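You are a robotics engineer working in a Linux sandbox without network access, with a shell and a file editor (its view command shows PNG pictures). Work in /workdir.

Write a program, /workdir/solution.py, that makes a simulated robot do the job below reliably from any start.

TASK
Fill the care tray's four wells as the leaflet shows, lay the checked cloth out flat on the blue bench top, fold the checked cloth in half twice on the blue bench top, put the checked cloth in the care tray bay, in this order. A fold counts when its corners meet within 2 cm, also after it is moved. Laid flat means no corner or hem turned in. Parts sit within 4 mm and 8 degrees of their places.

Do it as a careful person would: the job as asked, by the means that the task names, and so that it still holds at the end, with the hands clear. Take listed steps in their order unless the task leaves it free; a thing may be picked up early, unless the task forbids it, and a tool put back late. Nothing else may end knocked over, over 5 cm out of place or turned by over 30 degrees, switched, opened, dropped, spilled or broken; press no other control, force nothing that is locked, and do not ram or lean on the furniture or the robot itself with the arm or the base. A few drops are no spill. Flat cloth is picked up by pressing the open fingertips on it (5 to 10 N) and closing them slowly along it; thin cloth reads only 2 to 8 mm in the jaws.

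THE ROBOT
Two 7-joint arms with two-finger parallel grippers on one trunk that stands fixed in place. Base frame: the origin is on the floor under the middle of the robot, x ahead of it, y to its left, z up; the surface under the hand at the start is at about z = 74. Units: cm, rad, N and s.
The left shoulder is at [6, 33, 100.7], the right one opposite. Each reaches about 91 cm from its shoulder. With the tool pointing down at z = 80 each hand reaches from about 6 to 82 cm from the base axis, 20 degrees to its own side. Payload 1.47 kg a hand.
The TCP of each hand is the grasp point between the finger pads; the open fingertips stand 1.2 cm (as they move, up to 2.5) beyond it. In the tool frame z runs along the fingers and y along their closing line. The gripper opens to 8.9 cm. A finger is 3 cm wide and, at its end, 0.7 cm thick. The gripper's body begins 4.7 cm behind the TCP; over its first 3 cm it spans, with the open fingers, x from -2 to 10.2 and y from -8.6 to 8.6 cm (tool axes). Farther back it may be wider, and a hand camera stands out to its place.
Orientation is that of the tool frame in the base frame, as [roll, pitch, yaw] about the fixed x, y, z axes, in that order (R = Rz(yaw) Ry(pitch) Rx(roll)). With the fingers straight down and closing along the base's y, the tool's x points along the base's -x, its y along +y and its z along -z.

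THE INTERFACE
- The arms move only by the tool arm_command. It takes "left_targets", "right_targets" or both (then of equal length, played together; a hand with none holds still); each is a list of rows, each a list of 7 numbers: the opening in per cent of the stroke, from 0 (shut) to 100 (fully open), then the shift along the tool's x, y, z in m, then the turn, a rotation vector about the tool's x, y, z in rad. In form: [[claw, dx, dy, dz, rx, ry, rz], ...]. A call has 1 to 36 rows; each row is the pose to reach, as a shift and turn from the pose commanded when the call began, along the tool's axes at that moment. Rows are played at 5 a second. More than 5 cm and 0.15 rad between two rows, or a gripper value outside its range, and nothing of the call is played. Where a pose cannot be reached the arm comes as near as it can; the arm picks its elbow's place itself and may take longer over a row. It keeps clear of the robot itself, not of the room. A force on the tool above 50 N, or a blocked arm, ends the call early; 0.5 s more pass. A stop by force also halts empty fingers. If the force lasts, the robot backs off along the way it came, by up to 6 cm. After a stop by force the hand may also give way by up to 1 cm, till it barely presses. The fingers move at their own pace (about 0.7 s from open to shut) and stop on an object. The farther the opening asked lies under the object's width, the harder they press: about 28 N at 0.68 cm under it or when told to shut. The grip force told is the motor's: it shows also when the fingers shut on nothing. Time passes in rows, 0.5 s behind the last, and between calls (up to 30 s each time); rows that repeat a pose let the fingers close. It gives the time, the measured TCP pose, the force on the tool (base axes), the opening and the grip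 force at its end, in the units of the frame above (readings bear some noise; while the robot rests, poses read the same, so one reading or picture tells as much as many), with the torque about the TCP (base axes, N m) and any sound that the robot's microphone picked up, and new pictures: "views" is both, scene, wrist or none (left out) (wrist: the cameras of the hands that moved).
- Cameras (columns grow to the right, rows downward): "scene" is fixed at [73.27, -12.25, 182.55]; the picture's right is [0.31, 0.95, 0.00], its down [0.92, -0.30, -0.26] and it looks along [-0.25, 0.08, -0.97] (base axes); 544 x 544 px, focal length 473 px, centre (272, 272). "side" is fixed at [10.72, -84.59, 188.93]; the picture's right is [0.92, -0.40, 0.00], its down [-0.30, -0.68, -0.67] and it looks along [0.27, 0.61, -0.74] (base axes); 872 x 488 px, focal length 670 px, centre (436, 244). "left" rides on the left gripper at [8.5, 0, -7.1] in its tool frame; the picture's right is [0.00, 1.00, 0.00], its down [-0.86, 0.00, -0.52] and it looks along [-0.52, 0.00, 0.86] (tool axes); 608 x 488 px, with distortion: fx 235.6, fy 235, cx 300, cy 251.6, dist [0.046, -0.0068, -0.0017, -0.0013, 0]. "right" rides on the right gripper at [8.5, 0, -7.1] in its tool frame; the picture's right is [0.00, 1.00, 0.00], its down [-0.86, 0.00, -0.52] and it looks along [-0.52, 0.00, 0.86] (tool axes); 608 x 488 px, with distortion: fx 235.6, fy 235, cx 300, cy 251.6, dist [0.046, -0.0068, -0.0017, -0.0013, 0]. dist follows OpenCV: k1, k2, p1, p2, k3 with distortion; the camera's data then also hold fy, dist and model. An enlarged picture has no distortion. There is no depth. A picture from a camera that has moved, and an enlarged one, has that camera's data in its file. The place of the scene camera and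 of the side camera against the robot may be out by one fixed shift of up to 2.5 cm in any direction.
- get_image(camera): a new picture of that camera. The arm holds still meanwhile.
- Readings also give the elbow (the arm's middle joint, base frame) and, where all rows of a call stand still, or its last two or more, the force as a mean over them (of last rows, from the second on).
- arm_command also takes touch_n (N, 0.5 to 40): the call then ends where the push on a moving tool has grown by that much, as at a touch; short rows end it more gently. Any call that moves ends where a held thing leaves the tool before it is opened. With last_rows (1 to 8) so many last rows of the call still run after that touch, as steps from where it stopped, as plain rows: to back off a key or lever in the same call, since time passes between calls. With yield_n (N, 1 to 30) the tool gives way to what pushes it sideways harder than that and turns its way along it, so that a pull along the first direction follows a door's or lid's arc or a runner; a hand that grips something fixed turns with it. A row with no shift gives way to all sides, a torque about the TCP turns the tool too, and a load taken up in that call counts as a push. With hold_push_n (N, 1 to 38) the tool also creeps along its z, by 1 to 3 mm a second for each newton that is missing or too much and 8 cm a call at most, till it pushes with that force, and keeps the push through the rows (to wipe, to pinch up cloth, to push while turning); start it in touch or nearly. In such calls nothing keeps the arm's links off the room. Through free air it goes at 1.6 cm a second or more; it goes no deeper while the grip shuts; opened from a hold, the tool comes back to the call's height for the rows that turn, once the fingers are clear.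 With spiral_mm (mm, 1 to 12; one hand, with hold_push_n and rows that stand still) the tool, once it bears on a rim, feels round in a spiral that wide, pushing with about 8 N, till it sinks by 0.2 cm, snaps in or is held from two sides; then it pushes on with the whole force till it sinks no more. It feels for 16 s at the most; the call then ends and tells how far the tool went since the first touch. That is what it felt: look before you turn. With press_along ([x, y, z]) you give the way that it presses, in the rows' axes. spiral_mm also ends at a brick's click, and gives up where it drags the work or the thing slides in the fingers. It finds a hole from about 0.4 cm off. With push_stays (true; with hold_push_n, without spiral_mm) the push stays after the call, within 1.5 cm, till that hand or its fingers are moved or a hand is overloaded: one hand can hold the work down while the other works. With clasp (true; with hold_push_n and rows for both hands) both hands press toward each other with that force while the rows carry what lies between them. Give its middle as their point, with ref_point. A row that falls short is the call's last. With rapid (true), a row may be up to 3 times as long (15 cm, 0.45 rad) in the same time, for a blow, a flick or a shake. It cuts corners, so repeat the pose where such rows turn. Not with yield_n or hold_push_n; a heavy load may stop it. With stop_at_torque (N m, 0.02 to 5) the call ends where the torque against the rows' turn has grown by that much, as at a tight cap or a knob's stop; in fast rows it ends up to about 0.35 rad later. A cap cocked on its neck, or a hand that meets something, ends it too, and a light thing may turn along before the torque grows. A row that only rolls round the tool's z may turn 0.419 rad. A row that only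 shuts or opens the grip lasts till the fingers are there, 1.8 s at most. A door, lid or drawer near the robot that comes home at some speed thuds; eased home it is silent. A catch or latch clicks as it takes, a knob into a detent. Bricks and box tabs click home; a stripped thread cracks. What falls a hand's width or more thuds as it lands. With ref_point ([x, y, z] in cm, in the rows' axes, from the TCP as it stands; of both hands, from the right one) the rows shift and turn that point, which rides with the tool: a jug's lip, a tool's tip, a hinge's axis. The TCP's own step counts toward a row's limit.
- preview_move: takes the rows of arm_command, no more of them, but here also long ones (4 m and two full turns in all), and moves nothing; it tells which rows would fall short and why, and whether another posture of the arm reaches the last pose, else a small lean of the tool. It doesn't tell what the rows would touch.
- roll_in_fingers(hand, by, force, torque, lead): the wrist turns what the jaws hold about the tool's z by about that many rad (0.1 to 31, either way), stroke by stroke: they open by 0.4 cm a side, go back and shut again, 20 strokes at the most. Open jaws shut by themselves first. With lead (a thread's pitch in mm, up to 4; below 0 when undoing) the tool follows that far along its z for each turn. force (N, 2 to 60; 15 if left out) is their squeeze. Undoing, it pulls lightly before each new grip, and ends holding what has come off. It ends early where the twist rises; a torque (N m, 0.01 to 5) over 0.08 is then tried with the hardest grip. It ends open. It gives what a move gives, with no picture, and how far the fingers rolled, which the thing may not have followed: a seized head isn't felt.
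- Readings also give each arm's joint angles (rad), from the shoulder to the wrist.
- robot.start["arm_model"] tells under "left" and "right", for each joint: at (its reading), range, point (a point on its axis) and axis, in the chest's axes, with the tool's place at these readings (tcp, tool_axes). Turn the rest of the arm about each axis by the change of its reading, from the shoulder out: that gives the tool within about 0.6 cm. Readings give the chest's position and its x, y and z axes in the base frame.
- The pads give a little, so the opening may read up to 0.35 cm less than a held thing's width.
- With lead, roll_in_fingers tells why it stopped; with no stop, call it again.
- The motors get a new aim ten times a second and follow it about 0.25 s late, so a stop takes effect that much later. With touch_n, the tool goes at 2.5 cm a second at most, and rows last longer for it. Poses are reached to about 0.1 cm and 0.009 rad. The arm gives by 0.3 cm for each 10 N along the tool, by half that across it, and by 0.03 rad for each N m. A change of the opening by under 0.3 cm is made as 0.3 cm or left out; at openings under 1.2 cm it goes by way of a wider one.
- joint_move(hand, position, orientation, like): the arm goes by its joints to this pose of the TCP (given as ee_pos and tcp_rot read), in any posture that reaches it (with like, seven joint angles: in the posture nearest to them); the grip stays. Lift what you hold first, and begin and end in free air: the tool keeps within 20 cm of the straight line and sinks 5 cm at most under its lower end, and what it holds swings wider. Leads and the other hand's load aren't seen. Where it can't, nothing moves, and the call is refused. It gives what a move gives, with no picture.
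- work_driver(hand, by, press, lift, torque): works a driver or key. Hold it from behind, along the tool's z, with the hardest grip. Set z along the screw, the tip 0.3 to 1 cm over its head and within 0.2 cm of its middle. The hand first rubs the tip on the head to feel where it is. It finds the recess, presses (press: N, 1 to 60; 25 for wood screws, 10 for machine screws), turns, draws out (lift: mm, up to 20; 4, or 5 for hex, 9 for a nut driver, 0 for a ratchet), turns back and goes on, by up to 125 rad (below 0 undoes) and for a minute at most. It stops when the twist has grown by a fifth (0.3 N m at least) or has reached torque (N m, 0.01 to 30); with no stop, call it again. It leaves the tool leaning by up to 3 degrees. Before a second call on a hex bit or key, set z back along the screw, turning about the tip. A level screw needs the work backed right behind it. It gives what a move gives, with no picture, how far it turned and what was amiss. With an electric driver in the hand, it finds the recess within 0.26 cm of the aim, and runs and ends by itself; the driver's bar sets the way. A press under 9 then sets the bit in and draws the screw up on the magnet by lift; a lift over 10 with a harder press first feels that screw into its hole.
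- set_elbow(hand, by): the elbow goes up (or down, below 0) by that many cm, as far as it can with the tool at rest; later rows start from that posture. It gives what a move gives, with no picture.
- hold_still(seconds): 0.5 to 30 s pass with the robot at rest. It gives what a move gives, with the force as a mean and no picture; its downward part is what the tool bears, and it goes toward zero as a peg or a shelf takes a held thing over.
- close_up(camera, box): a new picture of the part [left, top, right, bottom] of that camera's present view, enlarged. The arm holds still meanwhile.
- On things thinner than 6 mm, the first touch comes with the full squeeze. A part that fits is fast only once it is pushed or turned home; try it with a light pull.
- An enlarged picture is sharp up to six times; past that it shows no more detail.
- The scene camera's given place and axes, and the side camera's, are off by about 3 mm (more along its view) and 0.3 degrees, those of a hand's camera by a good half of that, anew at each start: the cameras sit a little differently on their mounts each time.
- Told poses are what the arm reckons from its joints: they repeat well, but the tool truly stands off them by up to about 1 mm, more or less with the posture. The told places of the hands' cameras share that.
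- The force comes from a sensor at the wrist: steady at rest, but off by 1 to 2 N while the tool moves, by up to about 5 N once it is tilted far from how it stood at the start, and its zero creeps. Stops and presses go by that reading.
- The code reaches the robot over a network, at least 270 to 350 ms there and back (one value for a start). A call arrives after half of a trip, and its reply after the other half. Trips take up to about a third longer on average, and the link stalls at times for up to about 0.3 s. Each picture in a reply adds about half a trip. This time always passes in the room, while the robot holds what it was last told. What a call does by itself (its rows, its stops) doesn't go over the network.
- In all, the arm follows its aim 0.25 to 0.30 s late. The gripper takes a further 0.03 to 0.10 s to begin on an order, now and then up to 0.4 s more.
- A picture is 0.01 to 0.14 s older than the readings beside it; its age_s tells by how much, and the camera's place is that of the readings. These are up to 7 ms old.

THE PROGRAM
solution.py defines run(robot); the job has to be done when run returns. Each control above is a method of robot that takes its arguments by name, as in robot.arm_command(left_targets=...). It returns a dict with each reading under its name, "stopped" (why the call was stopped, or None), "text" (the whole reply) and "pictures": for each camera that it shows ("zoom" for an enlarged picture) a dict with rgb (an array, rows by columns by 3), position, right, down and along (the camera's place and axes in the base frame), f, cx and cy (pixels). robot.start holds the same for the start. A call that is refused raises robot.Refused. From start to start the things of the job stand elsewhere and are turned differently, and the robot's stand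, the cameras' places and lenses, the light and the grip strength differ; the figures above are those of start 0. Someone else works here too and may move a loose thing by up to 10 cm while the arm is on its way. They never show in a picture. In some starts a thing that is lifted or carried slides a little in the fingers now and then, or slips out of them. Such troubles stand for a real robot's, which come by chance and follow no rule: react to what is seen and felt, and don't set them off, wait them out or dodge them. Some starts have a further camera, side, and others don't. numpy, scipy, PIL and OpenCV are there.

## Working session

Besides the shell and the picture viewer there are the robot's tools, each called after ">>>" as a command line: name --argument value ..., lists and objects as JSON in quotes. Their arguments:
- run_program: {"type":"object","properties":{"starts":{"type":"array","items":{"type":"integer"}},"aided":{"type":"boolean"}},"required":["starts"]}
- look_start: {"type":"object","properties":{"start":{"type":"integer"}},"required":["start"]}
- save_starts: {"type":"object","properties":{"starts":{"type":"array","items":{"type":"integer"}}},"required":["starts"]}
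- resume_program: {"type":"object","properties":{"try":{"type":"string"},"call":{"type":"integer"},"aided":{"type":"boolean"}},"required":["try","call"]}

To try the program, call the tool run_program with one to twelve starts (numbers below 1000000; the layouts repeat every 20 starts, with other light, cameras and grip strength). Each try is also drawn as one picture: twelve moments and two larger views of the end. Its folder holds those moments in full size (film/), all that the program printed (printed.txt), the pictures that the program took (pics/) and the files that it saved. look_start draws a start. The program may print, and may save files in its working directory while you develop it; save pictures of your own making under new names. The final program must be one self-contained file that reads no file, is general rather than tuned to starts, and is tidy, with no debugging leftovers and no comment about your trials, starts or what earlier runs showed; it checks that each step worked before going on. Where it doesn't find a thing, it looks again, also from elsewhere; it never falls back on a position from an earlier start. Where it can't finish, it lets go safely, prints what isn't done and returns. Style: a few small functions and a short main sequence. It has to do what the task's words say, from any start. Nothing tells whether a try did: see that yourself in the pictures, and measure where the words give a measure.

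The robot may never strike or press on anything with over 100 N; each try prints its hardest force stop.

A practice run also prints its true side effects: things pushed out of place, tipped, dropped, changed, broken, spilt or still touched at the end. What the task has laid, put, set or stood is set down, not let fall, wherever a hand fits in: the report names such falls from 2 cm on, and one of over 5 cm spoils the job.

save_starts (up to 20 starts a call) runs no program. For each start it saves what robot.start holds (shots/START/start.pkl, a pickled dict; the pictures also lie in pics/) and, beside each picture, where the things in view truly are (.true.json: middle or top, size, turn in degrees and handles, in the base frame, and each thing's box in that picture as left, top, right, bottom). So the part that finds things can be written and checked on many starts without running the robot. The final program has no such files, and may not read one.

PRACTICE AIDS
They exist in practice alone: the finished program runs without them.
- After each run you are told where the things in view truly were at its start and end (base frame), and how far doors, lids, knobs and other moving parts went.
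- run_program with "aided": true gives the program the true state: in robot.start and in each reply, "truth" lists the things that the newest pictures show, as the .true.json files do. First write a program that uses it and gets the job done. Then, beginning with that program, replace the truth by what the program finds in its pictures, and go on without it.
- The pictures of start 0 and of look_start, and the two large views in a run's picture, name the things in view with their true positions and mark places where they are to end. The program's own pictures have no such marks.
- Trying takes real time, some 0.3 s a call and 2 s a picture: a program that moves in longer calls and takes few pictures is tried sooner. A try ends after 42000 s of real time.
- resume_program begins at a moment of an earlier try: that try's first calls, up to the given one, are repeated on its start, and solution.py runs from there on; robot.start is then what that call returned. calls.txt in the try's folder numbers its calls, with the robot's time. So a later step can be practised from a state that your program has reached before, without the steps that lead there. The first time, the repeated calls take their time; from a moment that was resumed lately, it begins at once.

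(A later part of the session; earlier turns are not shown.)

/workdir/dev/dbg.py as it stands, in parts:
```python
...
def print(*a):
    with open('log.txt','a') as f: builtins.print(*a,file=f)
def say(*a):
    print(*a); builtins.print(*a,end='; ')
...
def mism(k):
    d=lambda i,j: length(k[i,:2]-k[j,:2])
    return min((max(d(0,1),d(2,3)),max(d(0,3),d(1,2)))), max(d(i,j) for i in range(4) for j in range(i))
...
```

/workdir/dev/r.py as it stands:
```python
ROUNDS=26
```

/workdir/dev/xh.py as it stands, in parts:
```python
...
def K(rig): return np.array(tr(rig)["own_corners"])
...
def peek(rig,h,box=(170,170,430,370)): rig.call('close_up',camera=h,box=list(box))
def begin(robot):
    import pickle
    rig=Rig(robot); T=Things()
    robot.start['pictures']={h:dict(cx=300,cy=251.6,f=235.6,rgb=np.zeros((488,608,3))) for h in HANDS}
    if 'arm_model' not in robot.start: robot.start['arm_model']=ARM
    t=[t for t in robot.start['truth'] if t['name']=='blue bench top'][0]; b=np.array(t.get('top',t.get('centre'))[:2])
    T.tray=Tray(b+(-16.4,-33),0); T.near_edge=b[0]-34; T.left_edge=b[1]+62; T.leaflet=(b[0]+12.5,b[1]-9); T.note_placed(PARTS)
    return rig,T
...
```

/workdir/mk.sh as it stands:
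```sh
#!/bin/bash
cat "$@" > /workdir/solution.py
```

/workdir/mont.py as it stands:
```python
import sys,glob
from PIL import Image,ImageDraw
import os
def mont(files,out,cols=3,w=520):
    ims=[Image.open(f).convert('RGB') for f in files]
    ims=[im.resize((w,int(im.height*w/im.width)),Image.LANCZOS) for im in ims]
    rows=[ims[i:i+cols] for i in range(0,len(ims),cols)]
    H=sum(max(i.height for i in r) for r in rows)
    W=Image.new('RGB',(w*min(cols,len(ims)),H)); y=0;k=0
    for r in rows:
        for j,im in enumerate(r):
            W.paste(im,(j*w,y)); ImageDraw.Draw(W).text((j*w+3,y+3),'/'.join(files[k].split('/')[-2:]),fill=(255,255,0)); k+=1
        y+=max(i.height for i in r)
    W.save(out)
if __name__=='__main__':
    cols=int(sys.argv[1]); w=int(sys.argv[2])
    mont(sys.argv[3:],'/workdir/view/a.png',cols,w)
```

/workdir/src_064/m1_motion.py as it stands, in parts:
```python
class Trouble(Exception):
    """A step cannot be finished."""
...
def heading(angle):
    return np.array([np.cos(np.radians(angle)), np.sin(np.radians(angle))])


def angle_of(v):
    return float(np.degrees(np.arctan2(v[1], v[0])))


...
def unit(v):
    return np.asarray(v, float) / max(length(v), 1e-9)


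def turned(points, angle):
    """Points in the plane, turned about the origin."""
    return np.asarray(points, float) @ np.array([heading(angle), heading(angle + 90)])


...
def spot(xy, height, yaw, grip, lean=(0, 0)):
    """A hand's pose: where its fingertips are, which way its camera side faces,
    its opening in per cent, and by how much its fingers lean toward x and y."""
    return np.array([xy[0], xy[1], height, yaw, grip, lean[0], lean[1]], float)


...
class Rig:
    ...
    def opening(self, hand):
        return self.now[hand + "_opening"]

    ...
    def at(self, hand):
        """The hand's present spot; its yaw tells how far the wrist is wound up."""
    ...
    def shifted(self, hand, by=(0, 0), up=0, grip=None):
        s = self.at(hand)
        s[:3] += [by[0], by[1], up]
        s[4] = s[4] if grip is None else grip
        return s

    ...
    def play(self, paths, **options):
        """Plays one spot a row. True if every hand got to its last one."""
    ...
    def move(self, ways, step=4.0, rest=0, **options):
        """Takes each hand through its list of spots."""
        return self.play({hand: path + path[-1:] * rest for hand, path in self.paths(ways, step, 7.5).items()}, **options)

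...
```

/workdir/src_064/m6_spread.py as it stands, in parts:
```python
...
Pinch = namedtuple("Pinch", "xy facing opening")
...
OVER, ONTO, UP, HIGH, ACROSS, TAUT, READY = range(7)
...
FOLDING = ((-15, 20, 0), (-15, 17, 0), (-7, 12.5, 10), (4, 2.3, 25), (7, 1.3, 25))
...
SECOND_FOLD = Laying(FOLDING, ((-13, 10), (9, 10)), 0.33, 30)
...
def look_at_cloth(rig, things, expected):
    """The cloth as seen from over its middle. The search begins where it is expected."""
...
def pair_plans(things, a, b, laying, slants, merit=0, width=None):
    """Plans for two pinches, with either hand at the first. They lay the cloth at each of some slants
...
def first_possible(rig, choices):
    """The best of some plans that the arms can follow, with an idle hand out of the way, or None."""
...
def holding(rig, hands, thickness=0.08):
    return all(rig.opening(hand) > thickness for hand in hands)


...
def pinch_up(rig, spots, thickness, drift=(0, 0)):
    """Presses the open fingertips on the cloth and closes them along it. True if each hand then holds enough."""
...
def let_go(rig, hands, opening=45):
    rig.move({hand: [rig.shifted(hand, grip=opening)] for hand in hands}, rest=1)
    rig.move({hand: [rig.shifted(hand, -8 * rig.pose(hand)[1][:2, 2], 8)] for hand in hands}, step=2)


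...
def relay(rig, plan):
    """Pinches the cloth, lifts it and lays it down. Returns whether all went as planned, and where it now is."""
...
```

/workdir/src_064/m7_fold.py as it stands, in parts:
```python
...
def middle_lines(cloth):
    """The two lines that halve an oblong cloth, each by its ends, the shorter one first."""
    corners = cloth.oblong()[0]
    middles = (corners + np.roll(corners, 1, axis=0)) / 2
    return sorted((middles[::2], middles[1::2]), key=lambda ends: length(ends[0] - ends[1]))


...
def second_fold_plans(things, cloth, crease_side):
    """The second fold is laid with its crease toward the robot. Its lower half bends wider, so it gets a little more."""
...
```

View /workdir/view/a.png

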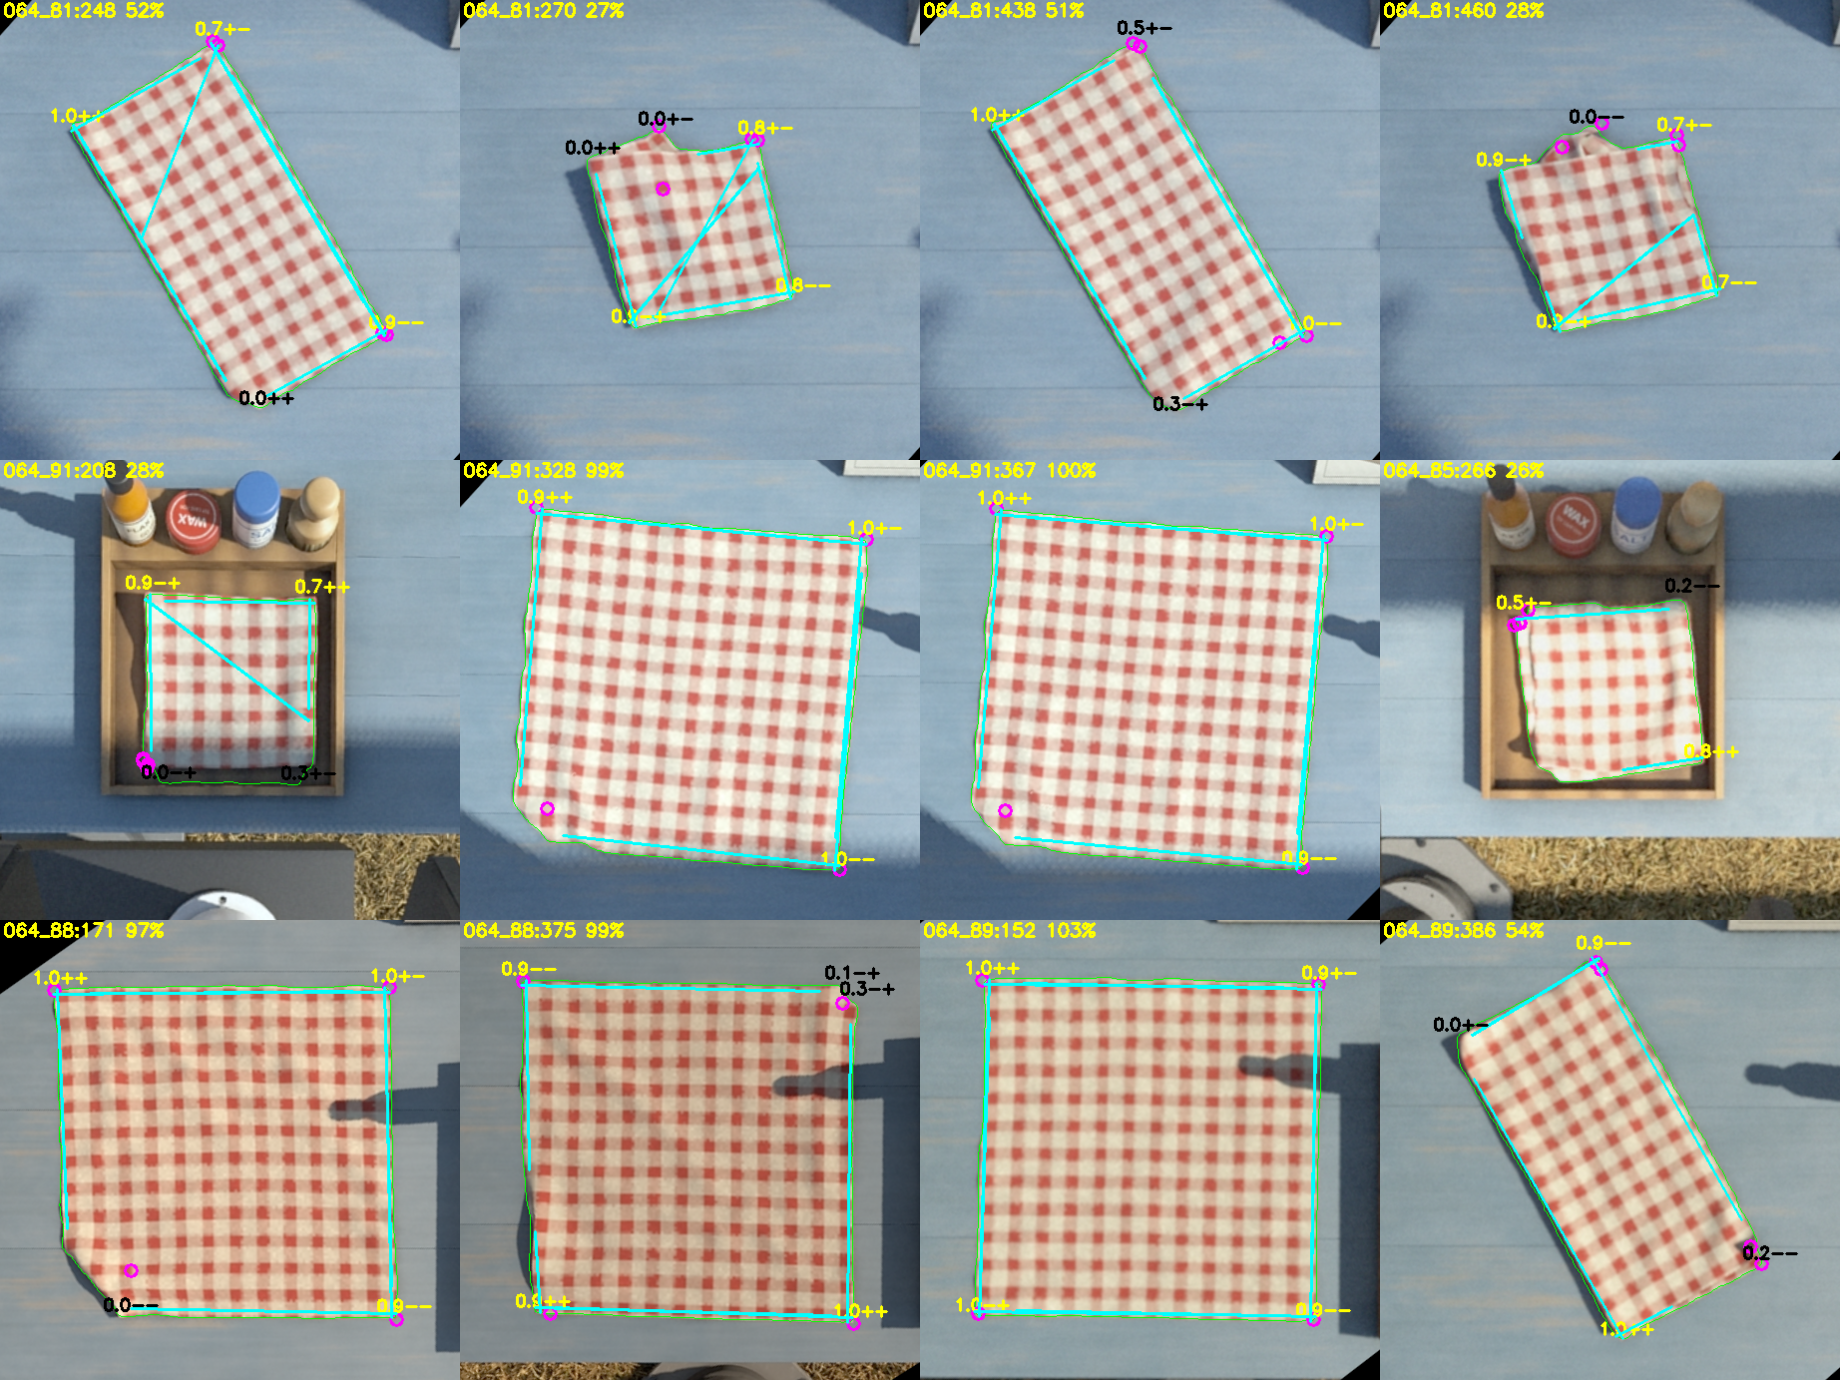

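```bash
cd /workdir; cat dev/lg.sh; awk '/^LOOK call 248/,/^LOOK call 270/' runs/064_start81/log.txt | cut -c1-250; awk '/^LOOK call 212/,/^LOOK call 234/' runs/064_start80/log.txt | cut -c1-250;  sed -n 249,268p runs/064_start81/calls.txt | cut -c1-160; grep -E "^LOOK|^HEM|^WIPE|^MEND|^TIP|^EDGE|plan merit" runs/064_start88/log.txt | sed -E 's/ t [0-9.]+//; s/sides.*gaps/gaps/; s/mism.*blunt/blunt/' | cut -c1-230 | sed -n 8,70p
```

```text
#!/bin/bash
# lg.sh run from-call to-call
awk -v a=$2 -v b=$3 '/^LOOK/{on=($3>=a && $3<b)} on' runs/$1/log.txt | grep -v "preview every" | sed 's/ q \[.*//; s/the commanded pose.*//; s/np.float64//g' | cut -c1-${4:-170}
LOOK call 248 t 586.6 area 52.1 true 0.52 [[66.9, 16.1, 74.1], [37.7, -0.9, 74.1], [37.5, -1.3, 74.3], [66.5, 15.6, 74.4]] sides [33.4 17.1 34.1 17.3] gaps [1.5 0.4 0.6 0.1] mism 0.6 34.2 blunt [ 1.5 -0.7 -0.3 -1.1] even 0.42
   preview every row is in reach
  plan merit 1.4 [48. 14.] 195 {'left': [[45.0, 20.0, 120.0], [61.0, 24.0, 105.0], [40.0, 19.0, 105.0]], 'right': [[51.0, 9.0, 300.0], [64.0, 12.0, 285.0], [43.0, 6.0, 285.0]]}
   pinch left [44.8, 20.3, 0.2, 120.4, 0.0, 0.0, -0.2] F [0.2, 0.3, 1.1] open 0.44 ff 27.8 q [-1.8, -0.4, 2.1, 2.4, 0.6, 0.6, 2.0]
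   doubled left [44.8, 20.3, 3.7, 120.4, 0.0, 0.0, -0.2] F [0.0, 0.3, 0.5] open 0.44 ff 28.2 q [-1.6, -0.3, 1.9, 2.4, 0.5, 0.6, 2.1]
   doubled right [51.2, 9.3, 0.7, -59.4, 0.0, 0.1, 0.3] F [0.1, -0.1, 0.7] open 1.29 ff 27.9 q [0.8, 0.7, -0.1, 1.6, 0.1, 0.8, 1.8]
   hang t 622.1 corners [[61.3, 17.2, 74.1], [55.9, 17.6, 74.1], [63.8, 11.5, 76.0], [66.9, 11.1, 78.1]] open 0.1 top 93.1
    left [60.8, 24.2, 17.0, 105.0, 0.0, 0.2, 0.1] F [0.1, 0.4, 0.4] open 0.44 ff 28.1 q [-0.7, 0.5, 1.1, 1.7, -0.5, 1.2, 2.3]
    right [64.2, 11.9, 17.0, -75.1, 0.0, 9.7, 7.2] F [0.3, -0.2, 0.2] open 1.22 ff 28.0 q [0.7, 0.8, -0.1, 1.0, 0.1, 1.1, 1.9]
FOLD2 195
  FOLDED ahead/side/z [[-10.4, -0.5, 0.2], [-4.2, -1.8, 0.1], [-6.7, 8.1, 0.2], [-6.5, 8.7, 0.2]]
LOOK call 270 t 643.4 area 27.2 true 0.26 [[57.9, 17.4, 74.2], [51.6, 17.0, 74.1], [56.6, 8.1, 74.2], [56.5, 7.5, 74.2]] sides [18.4 17.4 18.5 16.8] gaps [0.3 1.  1.8 1. ] mism 6.3 10.7 blunt [-0.6  0.1  1.   0. ] even 0.33
LOOK call 212 t 510.5 area 52.3 true 0.52 [[66.8, 15.2, 74.6], [66.7, 15.3, 74.5], [37.5, -1.7, 74.1], [37.8, -1.7, 74.2]] sides [33.9 17.1 33.8 17.1] gaps [0.3 0.4 0.3 0.1] mism 0.3 33.8 blunt [-0.6 -0.5 -0.8 -1. ] even 0.44
   preview every row is in reach
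  plan merit 1.4 [48. 14.] 195 {'left': [[45.0, 20.0, 120.0], [61.0, 24.0, 105.0], [40.0, 18.0, 105.0]], 'right': [[51.0, 9.0, 300.0], [64.0, 11.0, 285.0], [43.0, 6.0, 285.0]]}
   pinch left [44.8, 19.7, 0.2, 120.1, 0.0, -0.2, -0.1] F [-0.1, -0.5, 0.5] open 0.39 ff 27.9 q [-1.8, -0.4, 2.1, 2.4, 0.6, 0.6, 2.0]
   doubled left [44.8, 19.7, 3.7, 120.0, 0.0, -0.2, -0.1] F [-0.2, -0.4, 0.2] open 0.39 ff 27.7 q [-1.6, -0.3, 1.9, 2.4, 0.5, 0.6, 2.1]
   doubled right [51.1, 8.7, 0.8, -60.3, 0.0, -0.0, -0.0] F [-0.5, -0.1, 0.6] open 0.48 ff 17.4 q [0.8, 0.7, -0.1, 1.6, 0.1, 0.8, 1.8]
   hang t 546.1 corners [[65.9, 10.3, 77.5], [65.6, 10.1, 77.4], [63.9, 10.1, 77.1], [63.8, 9.4, 78.0]] open 0.07 top 93.9
    left [60.8, 23.6, 17.0, 105.0, 0.0, 0.3, 0.1] F [-0.5, -0.5, 0.3] open 0.39 ff 27.7 q [-0.7, 0.5, 1.1, 1.7, -0.5, 1.2, 2.3]
    right [64.1, 11.4, 17.0, -75.0, 0.0, 9.1, 6.9] F [-0.4, -0.2, -0.7] open 0.48 ff 17.0 q [0.7, 0.8, -0.1, 1.0, 0.1, 1.1, 1.9]
FOLD2 195
  FOLDED ahead/side/z [[-6.3, 10.0, 1.1], [-6.1, 9.6, 0.9], [-6.6, 9.3, 0.2], [-4.7, 9.5, 0.2]]
LOOK call 234 t 566.9 area 26.1 true 0.26 [[56.7, 5.5, 75.1], [56.4, 5.9, 74.9], [56.8, 6.3, 74.2], [55.0, 5.6, 74.2]] sides [17.3 16.7 16.7 17.3] gaps [0.4 0.2 0.1 0.3] mism 1.7 1.9 blunt [-0.6 -0.9 -1.  -0.8] even 0.43
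249 588.6 s preview_move
250 593.4 s arm_command
251 595.3 s arm_command
252 596.3 s arm_command
253 598.4 s arm_command
254 604.1 s arm_command
255 605.6 s arm_command
256 607.3 s arm_command
257 608.9 s arm_command
258 615.8 s arm_command
259 620.2 s arm_command
260 622.1 s arm_command
261 626.0 s arm_command
262 627.4 s arm_command
263 629.3 s arm_command
264 631.6 s arm_command
265 635.1 s joint_move
266 636.2 s arm_command
267 637.7 s arm_command
268 641.7 s joint_move
  plan merit 0.4 [58.  0.] 180 {'right': [[70.0, -8.0, 316.0], [81.0, -12.0, 270.0], [44.0, -13.0, 270.0]], 'left': [[53.0, 10.0, 119.0], [81.0, 12.0, 90.0], [44.0, 13.0, 90.0]]}
HEM 180
LOOK call 131 area 93.0 true 0.93 [[71.2, 20.9, 74.2], [44.7, 14.4, 74.4], [40.3, -13.8, 74.2], [71.9, -11.9, 74.1]] gaps [2.4 0.7 0.3 0.6] blunt [ 2.2 -0.4 -0.7 -0.5] even 0.29
WIPE 6
LOOK call 142 area 97.8 true 0.97 [[77.0, 21.6, 74.1], [48.8, 14.9, 74.3], [44.6, -13.3, 74.2], [77.8, -11.9, 74.1]] gaps [2.6 0.4 0.3 0.6] blunt [ 2.6 -0.7 -0.8 -0.5] even 0.38
  plan merit 1.0 [58.  0.] 180 {'right': [[48.0, -11.0, 269.0], [81.0, -12.0, 270.0], [44.0, -13.0, 270.0]], 'left': [[48.0, 13.0, 79.0], [81.0, 12.0, 90.0], [44.0, 13.0, 90.0]]}
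HEM 180
LOOK call 160 area 91.7 true 0.91 [[72.0, 20.2, 74.1], [47.6, 12.4, 74.1], [40.3, -14.1, 74.1], [72.3, -12.8, 74.1]] gaps [3.4 0.6 0.2 0.5] blunt [ 3.4 -0.6 -0.9 -0.5] even 0.35
WIPE 6
LOOK call 171 area 97.8 true 0.97 [[77.9, 20.8, 74.1], [49.8, 13.1, 74.1], [44.9, -13.5, 74.2], [78.2, -12.8, 74.1]] gaps [3.6 0.4 0.3 0.5] blunt [ 3.5 -0.8 -0.8 -0.6] even 0.41
  plan merit 0.9 [58.  0.] 180 {'right': [[48.0, -12.0, 269.0], [81.0, -12.0, 270.0], [44.0, -13.0, 270.0]], 'left': [[49.0, 13.0, 77.0], [81.0, 12.0, 90.0], [44.0, 13.0, 90.0]]}
HEM 180
LOOK call 189 area 92.0 true 0.91 [[72.0, 20.1, 74.1], [47.5, 13.0, 74.2], [40.1, -13.9, 74.1], [71.9, -13.0, 74.1]] gaps [3.3 0.6 0.3 0.5] blunt [ 3.3 -0.5 -0.8 -0.6] even 0.32
WIPE 6
LOOK call 200 area 98.4 true 0.98 [[78.0, 20.6, 74.1], [49.5, 14.5, 74.3], [44.5, -13.4, 74.2], [77.9, -13.0, 74.1]] gaps [3.1 0.5 0.3 0.5] blunt [ 3.4 -0.7 -0.8 -0.6] even 0.41
  plan merit 1.0 [58.  0.] 180 {'right': [[48.0, -12.0, 271.0], [81.0, -12.0, 270.0], [44.0, -13.0, 270.0]], 'left': [[49.0, 13.0, 78.0], [81.0, 12.0, 90.0], [44.0, 13.0, 90.0]]}
HEM 180
LOOK call 227 area 92.7 true 0.92 [[71.4, 20.8, 74.1], [44.8, 14.8, 75.0], [40.4, -13.7, 74.1], [72.3, -12.4, 74.1]] gaps [3.  0.5 0.3 0.4] blunt [ 3.2 -0.6 -0.8 -0.6] even 0.25
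WIPE 6
LOOK call 238 area 98.5 true 0.99 [[77.4, 21.3, 74.1], [49.0, 14.9, 74.7], [45.0, -13.6, 74.2], [78.3, -12.3, 74.1]] gaps [3.  0.4 0.3 0.4] blunt [ 3.  -0.7 -0.8 -0.6] even 0.41
  plan merit 1.5 [59.  9.] 70 {'left': [[48.0, -11.0, 47.0], [51.0, -13.0, -110.0], [67.0, 32.0, -110.0]]}
TIP 70
LOOK call 257 area 37.0 true 0.38 [[49.0, -7.2, 74.1], [60.4, 8.6, 75.4], [69.8, 33.8, 74.5], [59.9, 13.8, 74.1]] gaps [0.5 3.3 0.5 9.8] blunt [-0.7  3.2 -0.7 10. ] even 0.04
  plan merit 0.5 [59. 10.] 0 {'left': [[66.0, 30.0, 77.0], [36.0, 24.0, 90.0], [73.0, 29.0, 90.0]], 'right': [[60.0, 5.0, -103.0], [36.0, -3.0, -90.0], [73.0, -8.0, -90.0]]}
EDGE 0
LOOK call 277 area 67.8 true 0.67 [[65.2, -12.6, 74.1], [68.6, -0.4, 75.3], [77.5, 27.8, 75.4], [48.9, 14.3, 74.2]] gaps [ 0.4  2.1 14.4  0.1] blunt [-0.5  1.1 14.4 -0.9] even 0.13
  plan merit -0.4 [58.  0.] 180 {'right': [[52.0, 12.0, 385.0], [81.0, -13.0, 450.0], [44.0, -13.0, 450.0]], 'left': [[75.0, 24.0, 40.0], [81.0, 13.0, 90.0], [44.0, 13.0, 90.0]]}
HEM 180
LOOK call 294 area 82.9 true 0.83 [[72.2, -16.2, 74.1], [67.6, 14.0, 74.1], [42.0, 17.3, 74.3], [40.4, -13.1, 74.1]] gaps [0.  0.9 2.  0.3] blunt [-0.5 -0.2  1.7 -0.4] even 0.15
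  plan merit 1.1 [64.  2.] 0 {'right': [[69.0, -15.0, 92.0], [40.0, -11.0, 90.0], [77.0, -12.0, 90.0]], 'left': [[67.0, 11.0, 101.0], [40.0, 14.0, 90.0], [77.0, 15.0, 90.0]]}
HEM 0
LOOK call 315 area 85.7 true 0.85 [[80.4, -13.2, 74.1], [78.6, 17.9, 74.1], [51.5, 20.5, 74.5], [50.9, -12.4, 74.1]] gaps [1.6 0.4 0.7 1.3] blunt [ 0.7 -0.7  0.6  1.1] even 0.23
  plan merit -2.7 [58.  2.] 180 {'right': [[54.0, -10.0, 277.0], [81.0, -7.0, 270.0], [44.0, -12.0, 270.0]], 'left': [[51.0, 7.0, 97.0], [81.0, 10.0, 90.0], [44.0, 15.0, 90.0]]}
EDGE 180
LOOK call 335 area 68.7 true 0.68 [[70.4, -13.7, 74.2], [73.8, 6.6, 76.0], [51.5, 19.6, 74.5], [43.1, -9.2, 74.1]] gaps [1.1 0.6 3.2 5.3] blunt [ 0.1 -0.3  2.7  5.3] even 0.23
  plan merit -0.7 [58.  0.] 180 {'right': [[69.0, -10.0, 357.0], [81.0, -13.0, 270.0], [44.0, -13.0, 270.0]], 'left': [[44.0, -6.0, 345.0], [81.0, 13.0, 270.0], [44.0, 13.0, 270.0]]}
HEM 180
LOOK call 353 area 94.7 true 0.94 [[39.8, -14.8, 74.1], [69.7, -13.7, 74.1], [71.9, 18.0, 74.6], [40.0, 15.1, 74.1]] gaps [0.8 1.3 0.7 0.8] blunt [-0.2  1.  -0.4 -0.3] even 0.31
WIPE 6
LOOK call 364 area 98.7 true 0.97 [[43.9, -14.4, 74.1], [75.5, -13.8, 74.1], [78.1, 18.3, 74.3], [45.0, 15.6, 74.1]] gaps [0.3 1.2 0.6 0.8] blunt [-0.7  1.  -0.6 -0.3] even 0.42
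WIPE 2
LOOK call 375 area 99.1 true 0.99 [[42.1, -14.6, 74.1], [74.2, -13.5, 74.1], [76.4, 18.5, 74.4], [43.1, 15.8, 74.1]] gaps [0.2 1.1 0.5 0.4] blunt [-0.9  0.8 -0.7 -0.7] even 0.42
  plan merit 1.3 [58.  0.] 180 {'right': [[45.0, -13.0, 269.0], [81.0, -14.0, 270.0], [44.0, -14.0, 270.0]], 'left': [[46.0, 15.0, 84.0], [81.0, 14.0, 90.0], [44.0, 14.0, 90.0]]}
HEM 180
LOOK call 393 area 95.3 true 0.97 [[40.3, -15.5, 74.1], [71.7, -15.4, 74.1], [72.5, 18.0, 74.5], [40.3, 14.5, 74.1]] gaps [0.6 0.4 0.5 0.5] blunt [-0.4 -0.6 -0.4 -0.7] even 0.35
WIPE 6
LOOK call 404 area 98.8 true 0.97 [[44.9, -15.3, 74.1], [78.2, -15.7, 74.1], [78.9, 17.8, 74.3], [45.8, 14.4, 74.1]] gaps [0.3 0.3 0.7 0.7] blunt [-0.8 -0.6 -0.4 -0.4] even 0.42
WIPE 2
LOOK call 415 area 98.9 true 0.99 [[43.1, -15.6, 74.1], [76.4, -15.7, 74.1], [77.1, 17.7, 74.3], [43.9, 14.5, 74.1]] gaps [0.2 0.4 0.7 0.4] blunt [-0.8 -0.5 -0.4 -0.7] even 0.42
  plan merit 3.4 [64.  2.] 0 {'right': [[74.0, -14.0, 85.0], [40.0, -13.0, 90.0], [77.0, -13.0, 90.0]], 'left': [[74.0, 16.0, 90.0], [40.0, 16.0, 90.0], [77.0, 16.0, 90.0]]}
HEM 0
LOOK call 432 area 92.4 true 0.92 [[48.8, -15.7, 74.1], [80.2, -15.2, 74.1], [81.0, 17.8, 74.1], [49.3, 14.4, 74.1]] gaps [0.3 0.4 0.3 1. ] blunt [-0.8 -0.7 -0.9  0.3] even 0.36
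WIPE 6
LOOK call 443 area 98.7 true 0.97 [[42.9, -16.2, 74.1], [76.1, -15.7, 74.1], [76.4, 17.8, 74.3], [43.3, 14.1, 74.1]] gaps [0.2 0.2 0.4 0.8] blunt [-0.8 -1.  -0.7 -0.2] even 0.43
WIPE 2
LOOK call 454 area 99.5 true 1.0 [[44.4, -15.8, 74.1], [78.0, -15.8, 74.1], [78.3, 18.0, 74.2], [45.1, 14.4, 74.1]] gaps [0.2 0.2 0.8 0.4] blunt [-0.9 -0.8 -0.2 -0.7] even 0.43
  plan merit 1.3 [58.  0.] 180 {'right': [[48.0, -14.0, 271.0], [81.0, -14.0, 270.0], [44.0, -14.0, 270.0]], 'left': [[48.0, 14.0, 83.0], [81.0, 14.0, 90.0], [44.0, 14.0, 90.0]]}
HEM 180
LOOK call 472 area 96.2 true 0.94 [[40.2, -15.4, 74.1], [72.0, -15.0, 74.1], [72.2, 18.7, 74.2], [40.6, 14.6, 74.1]] gaps [1.3 0.4 0.3 0.7] blunt [ 0.5 -0.6 -0.7 -0.4] even 0.33
WIPE 6
```

```bash
cd /workdir; cat > dev/t_f2.py <<'EOF'
import sys,re,glob,numpy as np
np.set_printoptions(precision=1,suppress=True,linewidth=200)
for f in sorted(sum((glob.glob(f'/workdir/runs/{a}*/log.txt') for a in sys.argv[1:]),[])):
    L=open(f).read().split('\n'); hang=None
    for i,l in enumerate(L):
        if 'hang t' in l: hang=np.array(eval(re.search(r'corners (\[\[.*\]\])',l).group(1)))
        if l.startswith('FOLD2') and 'FAILED' not in l and 'FOLDED' in L[i+1]:
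            k=np.array(eval(L[i+1].split('z ')[1])); d=float(l.split()[1]); u=np.array([np.cos(np.radians(d)),np.sin(np.radians(d))])
            a=hang[:,:2]@u; a-=a.mean()
            low=[0,1] if a[:2].sum()>0 else [2,3]
            alt=[0,3] if a[[0,3]].sum()>0 else [1,2]
            if a[alt].sum()>a[low].sum(): low=alt
            up=[j for j in range(4) if j not in low]
            b=max(low,key=lambda j:k[j,0]); il=sum(low)-b
            t=[j for j in up if (j-b)%2][0]; iu=sum(up)-t; o=[b,il,iu,t]
            print(f.split('/')[-2],'hang z',hang[o,2]-74,'ahead',a[o],'| final',k[o,0]-k[il,0],'side',np.abs(k[o,1])-abs(k[il,1]),'z',k[o,2],'tail',k[il,0])
EOF
python3 dev/t_f2.py 064
```

```text
064_start80 hang z [4.  3.1 3.4 3.5] ahead [ 1.1  0.8 -0.8 -1.1] | final [1.9 0.  0.5 0.3] side [0.2 0.  0.3 0.7] z [0.2 0.2 0.9 1.1] tail -6.6
064_start81 hang z [0.1 0.1 4.1 2. ] ahead [ 5.  -0.1 -3.9 -1. ] | final [6.2 0.  3.9 3.7] side [1.3 0.  8.2 7.6] z [0.1 0.2 0.2 0.2] tail -10.4
064_start81 hang z [0.6 0.1 3.9 1.9] ahead [ 2.9  1.8 -4.  -0.7] | final [1.3 0.  4.1 3.1] side [1.9 0.  6.9 6.9] z [0.1 0.5 0.3 0.1] tail -10.3
064_start82 hang z [2.3 1.3 1.8 2.4] ahead [ 2.3  1.1 -1.2 -2.1] | final [2.  0.  0.1 0.4] side [0.2 0.  0.  0.5] z [0.1 0.1 0.3 0.4] tail -8.6
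064_start83 hang z [2.2 1.1 1.1 1.9] ahead [ 0.8  0.7 -0.4 -1.1] | final [ 1.6  0.  -0.2  0.2] side [0.2 0.  0.  0.5] z [0.1 0.2 0.4 0.7] tail -8.6
064_start84 hang z [3.  2.8 2.3 4.5] ahead [ 2.1  0.6 -1.1 -1.6] | final [ 1.2  0.  -0.4  1.1] side [0.4 0.  0.  0.3] z [0.1 0.2 0.6 0.8] tail -7.4
064_start84 hang z [3.6 3.4 3.7 4.6] ahead [ 2.5  0.8 -1.1 -2.2] | final [2.1 0.  0.  0.2] side [ 0.2  0.  -0.2  0.5] z [0.1 0.2 0.3 0.6] tail -6.5
064_start85 hang z [3.6 3.  3.6 3.7] ahead [ 1.9  1.6 -1.2 -2.4] | final [1.3 0.  0.1 0.2] side [0.  0.  0.7 1.2] z [0.1 0.2 1.  1.4] tail -6.7
064_start86 hang z [3.7 2.1 1.7 4.4] ahead [ 0.6  1.2 -1.  -0.7] | final [ 2.7  0.  -0.3  1.7] side [2.  0.  1.  1.3] z [0.5 0.1 0.3 0.3] tail -8.1
064_start87 hang z [4.5 3.2 3.2 4. ] ahead [ 1.7  1.5 -1.5 -1.7] | final [1.4 0.  0.  0.3] side [0.3 0.  0.4 0.9] z [0.1 0.1 0.2 0.3] tail -6.8
064_start89 hang z [2.4 1.7 2.  3. ] ahead [ 2.   1.3 -1.  -2.3] | final [ 1.4  0.  -0.2  0.6] side [-0.1  0.  -0.3  0.7] z [0.1 0.1 0.1 0.7] tail -8.1
064_start90 hang z [2.2 1.4 1.4 2. ] ahead [ 1.8  0.9 -0.5 -2.3] | final [ 1.8  0.  -0.3  0. ] side [ 0.   0.  -0.4  0.4] z [0.1 0.1 0.2 0.7] tail -8.4
064_start91 hang z [3.9 3.3 3.2 3.4] ahead [ 1.1  0.6 -0.5 -1.2] | final [ 1.8  0.  -0.1  0.1] side [1.1 0.  0.1 0.8] z [0.1 0.1 0.3 0.5] tail -6.5
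```

```bash
cd /workdir
cat > dev/x14.py <<'EOF'
def pinch_doubled(rig, spots, thickness):
    (first, crease), (second, hems) = spots.items()
    u=unit(hems[:2]-crease[:2]); k0=K(rig)[:,:2]
    def moved(tag): say('\n',tag,turned(K(rig)[:,:2]-k0,-angle_of(u)))
    rig.move({hand: [s + [0, 0, 6, 0, 0, 0, 0]] for hand, s in spots.items()})
    if not pinch_up(rig, {first: crease}, thickness): return False
    moved('p'); peek(rig,second,(100,100,500,420))
    rig.move({first: [rig.shifted(first, up=3.5)]}, step=1)
    moved('l'); peek(rig,second,(100,100,500,420)); peek(rig,first,(100,100,500,420))
    closing = [spot(hems[:2], 0.7, hems[3], grip, hems[5:]) for grip in (hems[4], 30, 0, 0)]
    rig.move({second: closing[:1]}, step=1.5); peek(rig,second,(100,100,500,420)); rig.play({second: closing})
    moved('c'); say([rig.opening(h) for h in spots]); peek(rig,second,(100,100,500,420))
    rig.move({h:[rig.shifted(h,up=9-rig.at(h)[2])] for h in spots},step=2.5); peek(rig,second,(100,100,500,420)); moved('u')
    raise Trouble('x')
def run(robot):
    rig,T=begin(robot)
    cl=look_at_cloth(rig,T,K(rig)[:,:2].mean(0)+(-4,6))
    plan=first_possible(rig,second_fold_plans(T,cl,120))
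    try: relay(rig,plan)
    except Trouble: pass
EOF
./mk.sh src/m[0-7]*.py dev/dbg.py dev/r.py dev/xh.py dev/x14.py; sed -n 245,249p runs/064_start81/calls.txt
```

```text
245 583.0 s arm_command
246 585.0 s joint_move
247 586.6 s arm_command
248 587.0 s close_up
249 588.6 s preview_move
```

>>> resume_program --try "064_start81" --call 247 --aided true

```text
start 81: the program ran to its end; ended at 622 s after 19 calls; force stops 0; side effects: oiling cloth is still touched; picture: runs/065_start81/film.png
truly, at the start (base frame, cm): flax oil bottle middle [58.6, -4.9, 78.9], turned -87.0 degrees; wax tin middle [47.1, -9.7, 75.7], turned -107.0 degrees; scouring salt jar middle [55.4, -44.1, 77.5], turned 109.0 degrees; pot brush middle [59.6, -28.4, 77.5], turned 105.0 degrees; checked cloth middle [46.2, 34.8, 75.7], its own corners [[42.7, 39.3, 74.1], [34.9, 35.6, 74.7], [52.8, 34.6, 74.7], [55.0, 43.1, 74.1]], 28% lying open; blue bench top top [53.0, 5.0, 74.0], turned -90.0 degrees; care tray bay top [33.5, -28.0, 74.6], turned -90.0 degrees; care tray middle [36.6, -28.0, 75.4], turned -90.0 degrees; leaflet middle [75.9, -28.8, 87.3], turned -90.0 degrees
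truly, at the end (base frame, cm): flax oil bottle middle [47.5, -19.7, 80.3], turned -85.0 degrees; wax tin middle [47.5, -25.2, 77.1], turned 120.0 degrees; scouring salt jar middle [47.4, -30.9, 78.9], turned 111.0 degrees; pot brush middle [47.5, -36.2, 78.9], turned 115.0 degrees; checked cloth middle [48.0, 14.5, 77.5], its own corners [[61.1, 13.1, 74.1], [42.3, 3.2, 74.1], [42.5, 2.5, 74.3], [60.2, 11.5, 74.3]], 33% lying open; blue bench top top [53.0, 5.0, 74.0], turned -90.0 degrees; care tray bay top [33.5, -28.0, 74.6], turned -90.0 degrees; care tray middle [36.6, -28.0, 75.4], turned -90.0 degrees; leaflet middle [75.9, -28.8, 87.3], turned -90.0 degrees
2: 52% (0.6) 
 p [[-1.4, -0.2], [-1.5, 0.4], [-1.6, 0.6], [-1.3, -0.3]]; 
 l [[-1.9, -0.9], [-2.0, 1.2], [-2.0, 1.3], [-1.8, -0.9]]; 
 c [[-1.4, -1.8], [-1.6, 2.0], [-1.6, 2.2], [-1.1, -2.3]]; [0.44, 1.29]; 
 u [[-0.3, -6.5], [-1.2, 6.0], [-0.8, 6.2], [0.4, -7.5]];
```

```bash
cd /workdir; cat last.sh; ls runs/065_start81/pics | grep png; ./last.sh 3 600 zoom
```

```text
#!/bin/bash
# montage of the newest run's pictures: last.sh cols width [pattern]
cd /workdir; d=$(ls -d runs/* | sort -V | tail -1); python3 mont.py $1 $2 $(ls $d/pics/*${3}*.png | grep -v /000_); echo $d; date
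294_zoom.png
303_zoom.png
305_zoom.png
306_zoom.png
308_zoom.png
310_zoom.png
312_zoom.png
runs/065_start81
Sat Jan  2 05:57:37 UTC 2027
```

View /workdir/view/a.png

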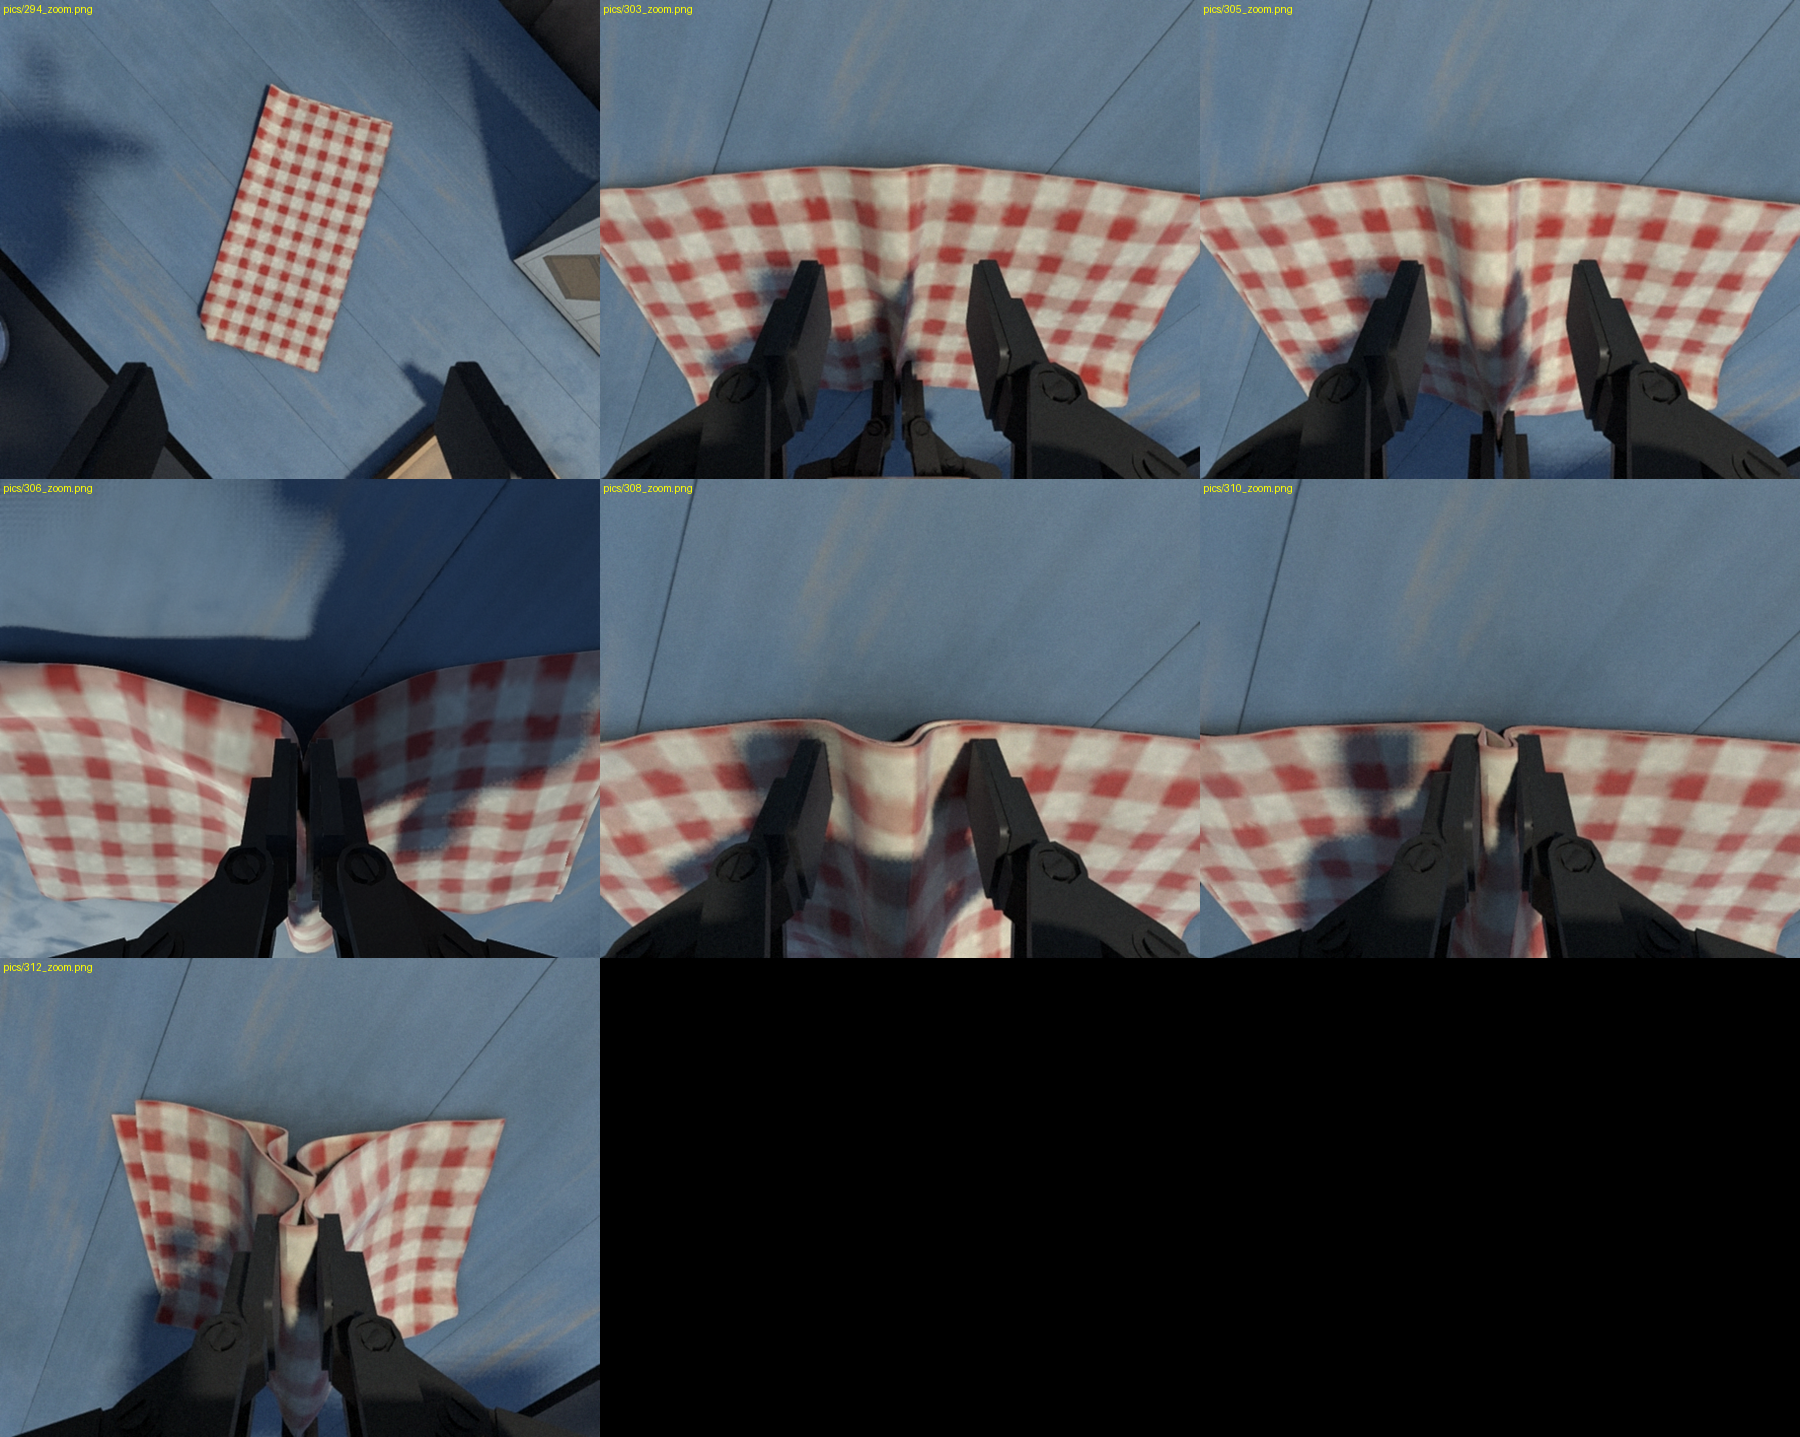

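```bash
cd /workdir; cat > dev/x15.py <<'EOF'
def second_fold_plans(things, cloth, crease_side):
    hems, crease = sorted(middle_lines(cloth)[0], key=lambda xy: xy @ heading(crease_side))
    along = unit(crease - hems)
    for facing in angle_of(along) + np.array([90, -90]):
        pinches = (Pinch(xy-SHIFT*heading(facing), facing, 55) for xy in (crease - 2 * along, hems + 2.4 * along))
        yield from (plan for plan in pair_plans(things, *pinches, SECOND_FOLD, (15, 0, 30)) if heading(plan.direction)[0] < 0)
def rel(rig,plan,tag):
    k=K(rig); q=np.c_[turned(k[:,:2]-plan.middle,-plan.direction),k[:,2]-74]; say('\n',tag,q[:,0]-q[:,0].min(),q[:,1],q[:,2],np.round(mism(k)[1],1))
def run(robot):
    rig,T=begin(robot)
    cl=look_at_cloth(rig,T,K(rig)[:,:2].mean(0)+(-4,6))
    plan=first_possible(rig,second_fold_plans(T,cl,SIDE1)); ways=plan.ways
    rig.move({h:w[:1] for h,w in ways.items()})
    ok=pinch_doubled(rig,{h:w[ONTO] for h,w in ways.items()},0.33); say(ok,[rig.opening(h) for h in ways]); peek(rig,list(ways)[1],(100,100,500,420))
    if max(rig.opening(h) for h in ways)>1: return
    rig.move({h:w[UP:READY] for h,w in ways.items()},step=2.5)
    u=heading(plan.direction)
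    def course(c): return {h:[spot(w[TAUT,:2]+(a+15)*u,z,w[TAUT,3],0,-l*u) for a,z,l in c] for h,w in ways.items()}
    for i,c in enumerate(COURSES):
        rig.move(course(c[:1]),step=3); rig.move(course(c[1:2]),step=3,rest=3); rel(rig,plan,'hang')
        ok=rig.move(course(c[2:]),step=2); rel(rig,plan,'L%d %s'%(i,ok))
        if i<len(COURSES)-1: rig.move(course([(0,14,c[-1][2]),(-4,20,c[-1][2]/2)]),step=3)
    let_go(rig,ways,30); rel(rig,plan,'free'); look_at_cloth(rig,T,plan.middle)
EOF
cat > dev/v.py <<'EOF'
SHIFT=0; SIDE1=120
COURSES=[FOLDING,
 ((-15,20,40),(-15,17,40),(-7,12.5,40),(4,2.3,40),(7,1.3,40)),
 ((-13,20,0),(-13,17,0),(-11,12.5,10),(0,3,25),(4,1.3,25)),
 ((-13,20,40),(-13,17,40),(-11,12.5,40),(0,3,40),(4,1.3,40))]
EOF
./mk.sh src/m[0-7]*.py dev/dbg.py dev/r.py dev/xh.py dev/v.py dev/x15.py
```

```text
(no output)
```

>>> resume_program --try "064_start81" --call 247 --aided true

```text
start 81: the program ran to its end; ended at 618 s after 13 calls; force stops 0; side effects: oiling cloth is still touched; picture: runs/066_start81/film.png
truly, at the start (base frame, cm): flax oil bottle middle [58.6, -4.9, 78.9], turned -87.0 degrees; wax tin middle [47.1, -9.7, 75.7], turned -107.0 degrees; scouring salt jar middle [55.4, -44.1, 77.5], turned 109.0 degrees; pot brush middle [59.6, -28.4, 77.5], turned 105.0 degrees; checked cloth middle [46.2, 34.8, 75.7], its own corners [[42.7, 39.3, 74.1], [34.9, 35.6, 74.7], [52.8, 34.6, 74.7], [55.0, 43.1, 74.1]], 28% lying open; blue bench top top [53.0, 5.0, 74.0], turned -90.0 degrees; care tray bay top [33.5, -28.0, 74.6], turned -90.0 degrees; care tray middle [36.6, -28.0, 75.4], turned -90.0 degrees; leaflet middle [75.9, -28.8, 87.3], turned -90.0 degrees
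truly, at the end (base frame, cm): flax oil bottle middle [47.5, -19.7, 80.3], turned -85.0 degrees; wax tin middle [47.5, -25.2, 77.1], turned 120.0 degrees; scouring salt jar middle [47.4, -30.9, 78.9], turned 111.0 degrees; pot brush middle [47.5, -36.2, 78.9], turned 115.0 degrees; checked cloth middle [47.6, 14.9, 74.8], its own corners [[64.3, 16.3, 74.1], [38.5, 1.3, 74.1], [38.6, 1.1, 74.3], [63.7, 15.3, 74.3]], 44% lying open; blue bench top top [53.0, 5.0, 74.0], turned -90.0 degrees; care tray bay top [33.5, -28.0, 74.6], turned -90.0 degrees; care tray middle [36.6, -28.0, 75.4], turned -90.0 degrees
2: 52% (0.6) True [0.41, 1.29];
```

```bash
cd /workdir; cat >> dev/x15.py <<'EOF'
def pinch_doubled(rig, spots, thickness):
    (first, crease), (second, hems) = spots.items()
    rig.move({hand: [s + [0, 0, 6, 0, 0, 0, 0]] for hand, s in spots.items()})
    if not pinch_up(rig, {first: crease}, thickness): return False
    rig.move({first: [rig.shifted(first, up=LIFT)]}, step=1)
    if GRIPS is None: return pinch_up(rig,{second:hems},thickness)
    closing = [spot(hems[:2], Z, hems[3], grip, hems[5:]) for grip in GRIPS]
    rig.move({second: closing[:1]}, step=1.5); peek(rig,second,(200,170,400,320)); rig.play({second: closing})
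    return holding(rig,spots,thickness)
EOF
cat >> dev/v.py <<'EOF'
LIFT=3.5; Z=0.7; GRIPS=None
EOF
./mk.sh src/m[0-7]*.py dev/dbg.py dev/r.py dev/xh.py dev/v.py dev/x15.py
```

```text
(no output)
```

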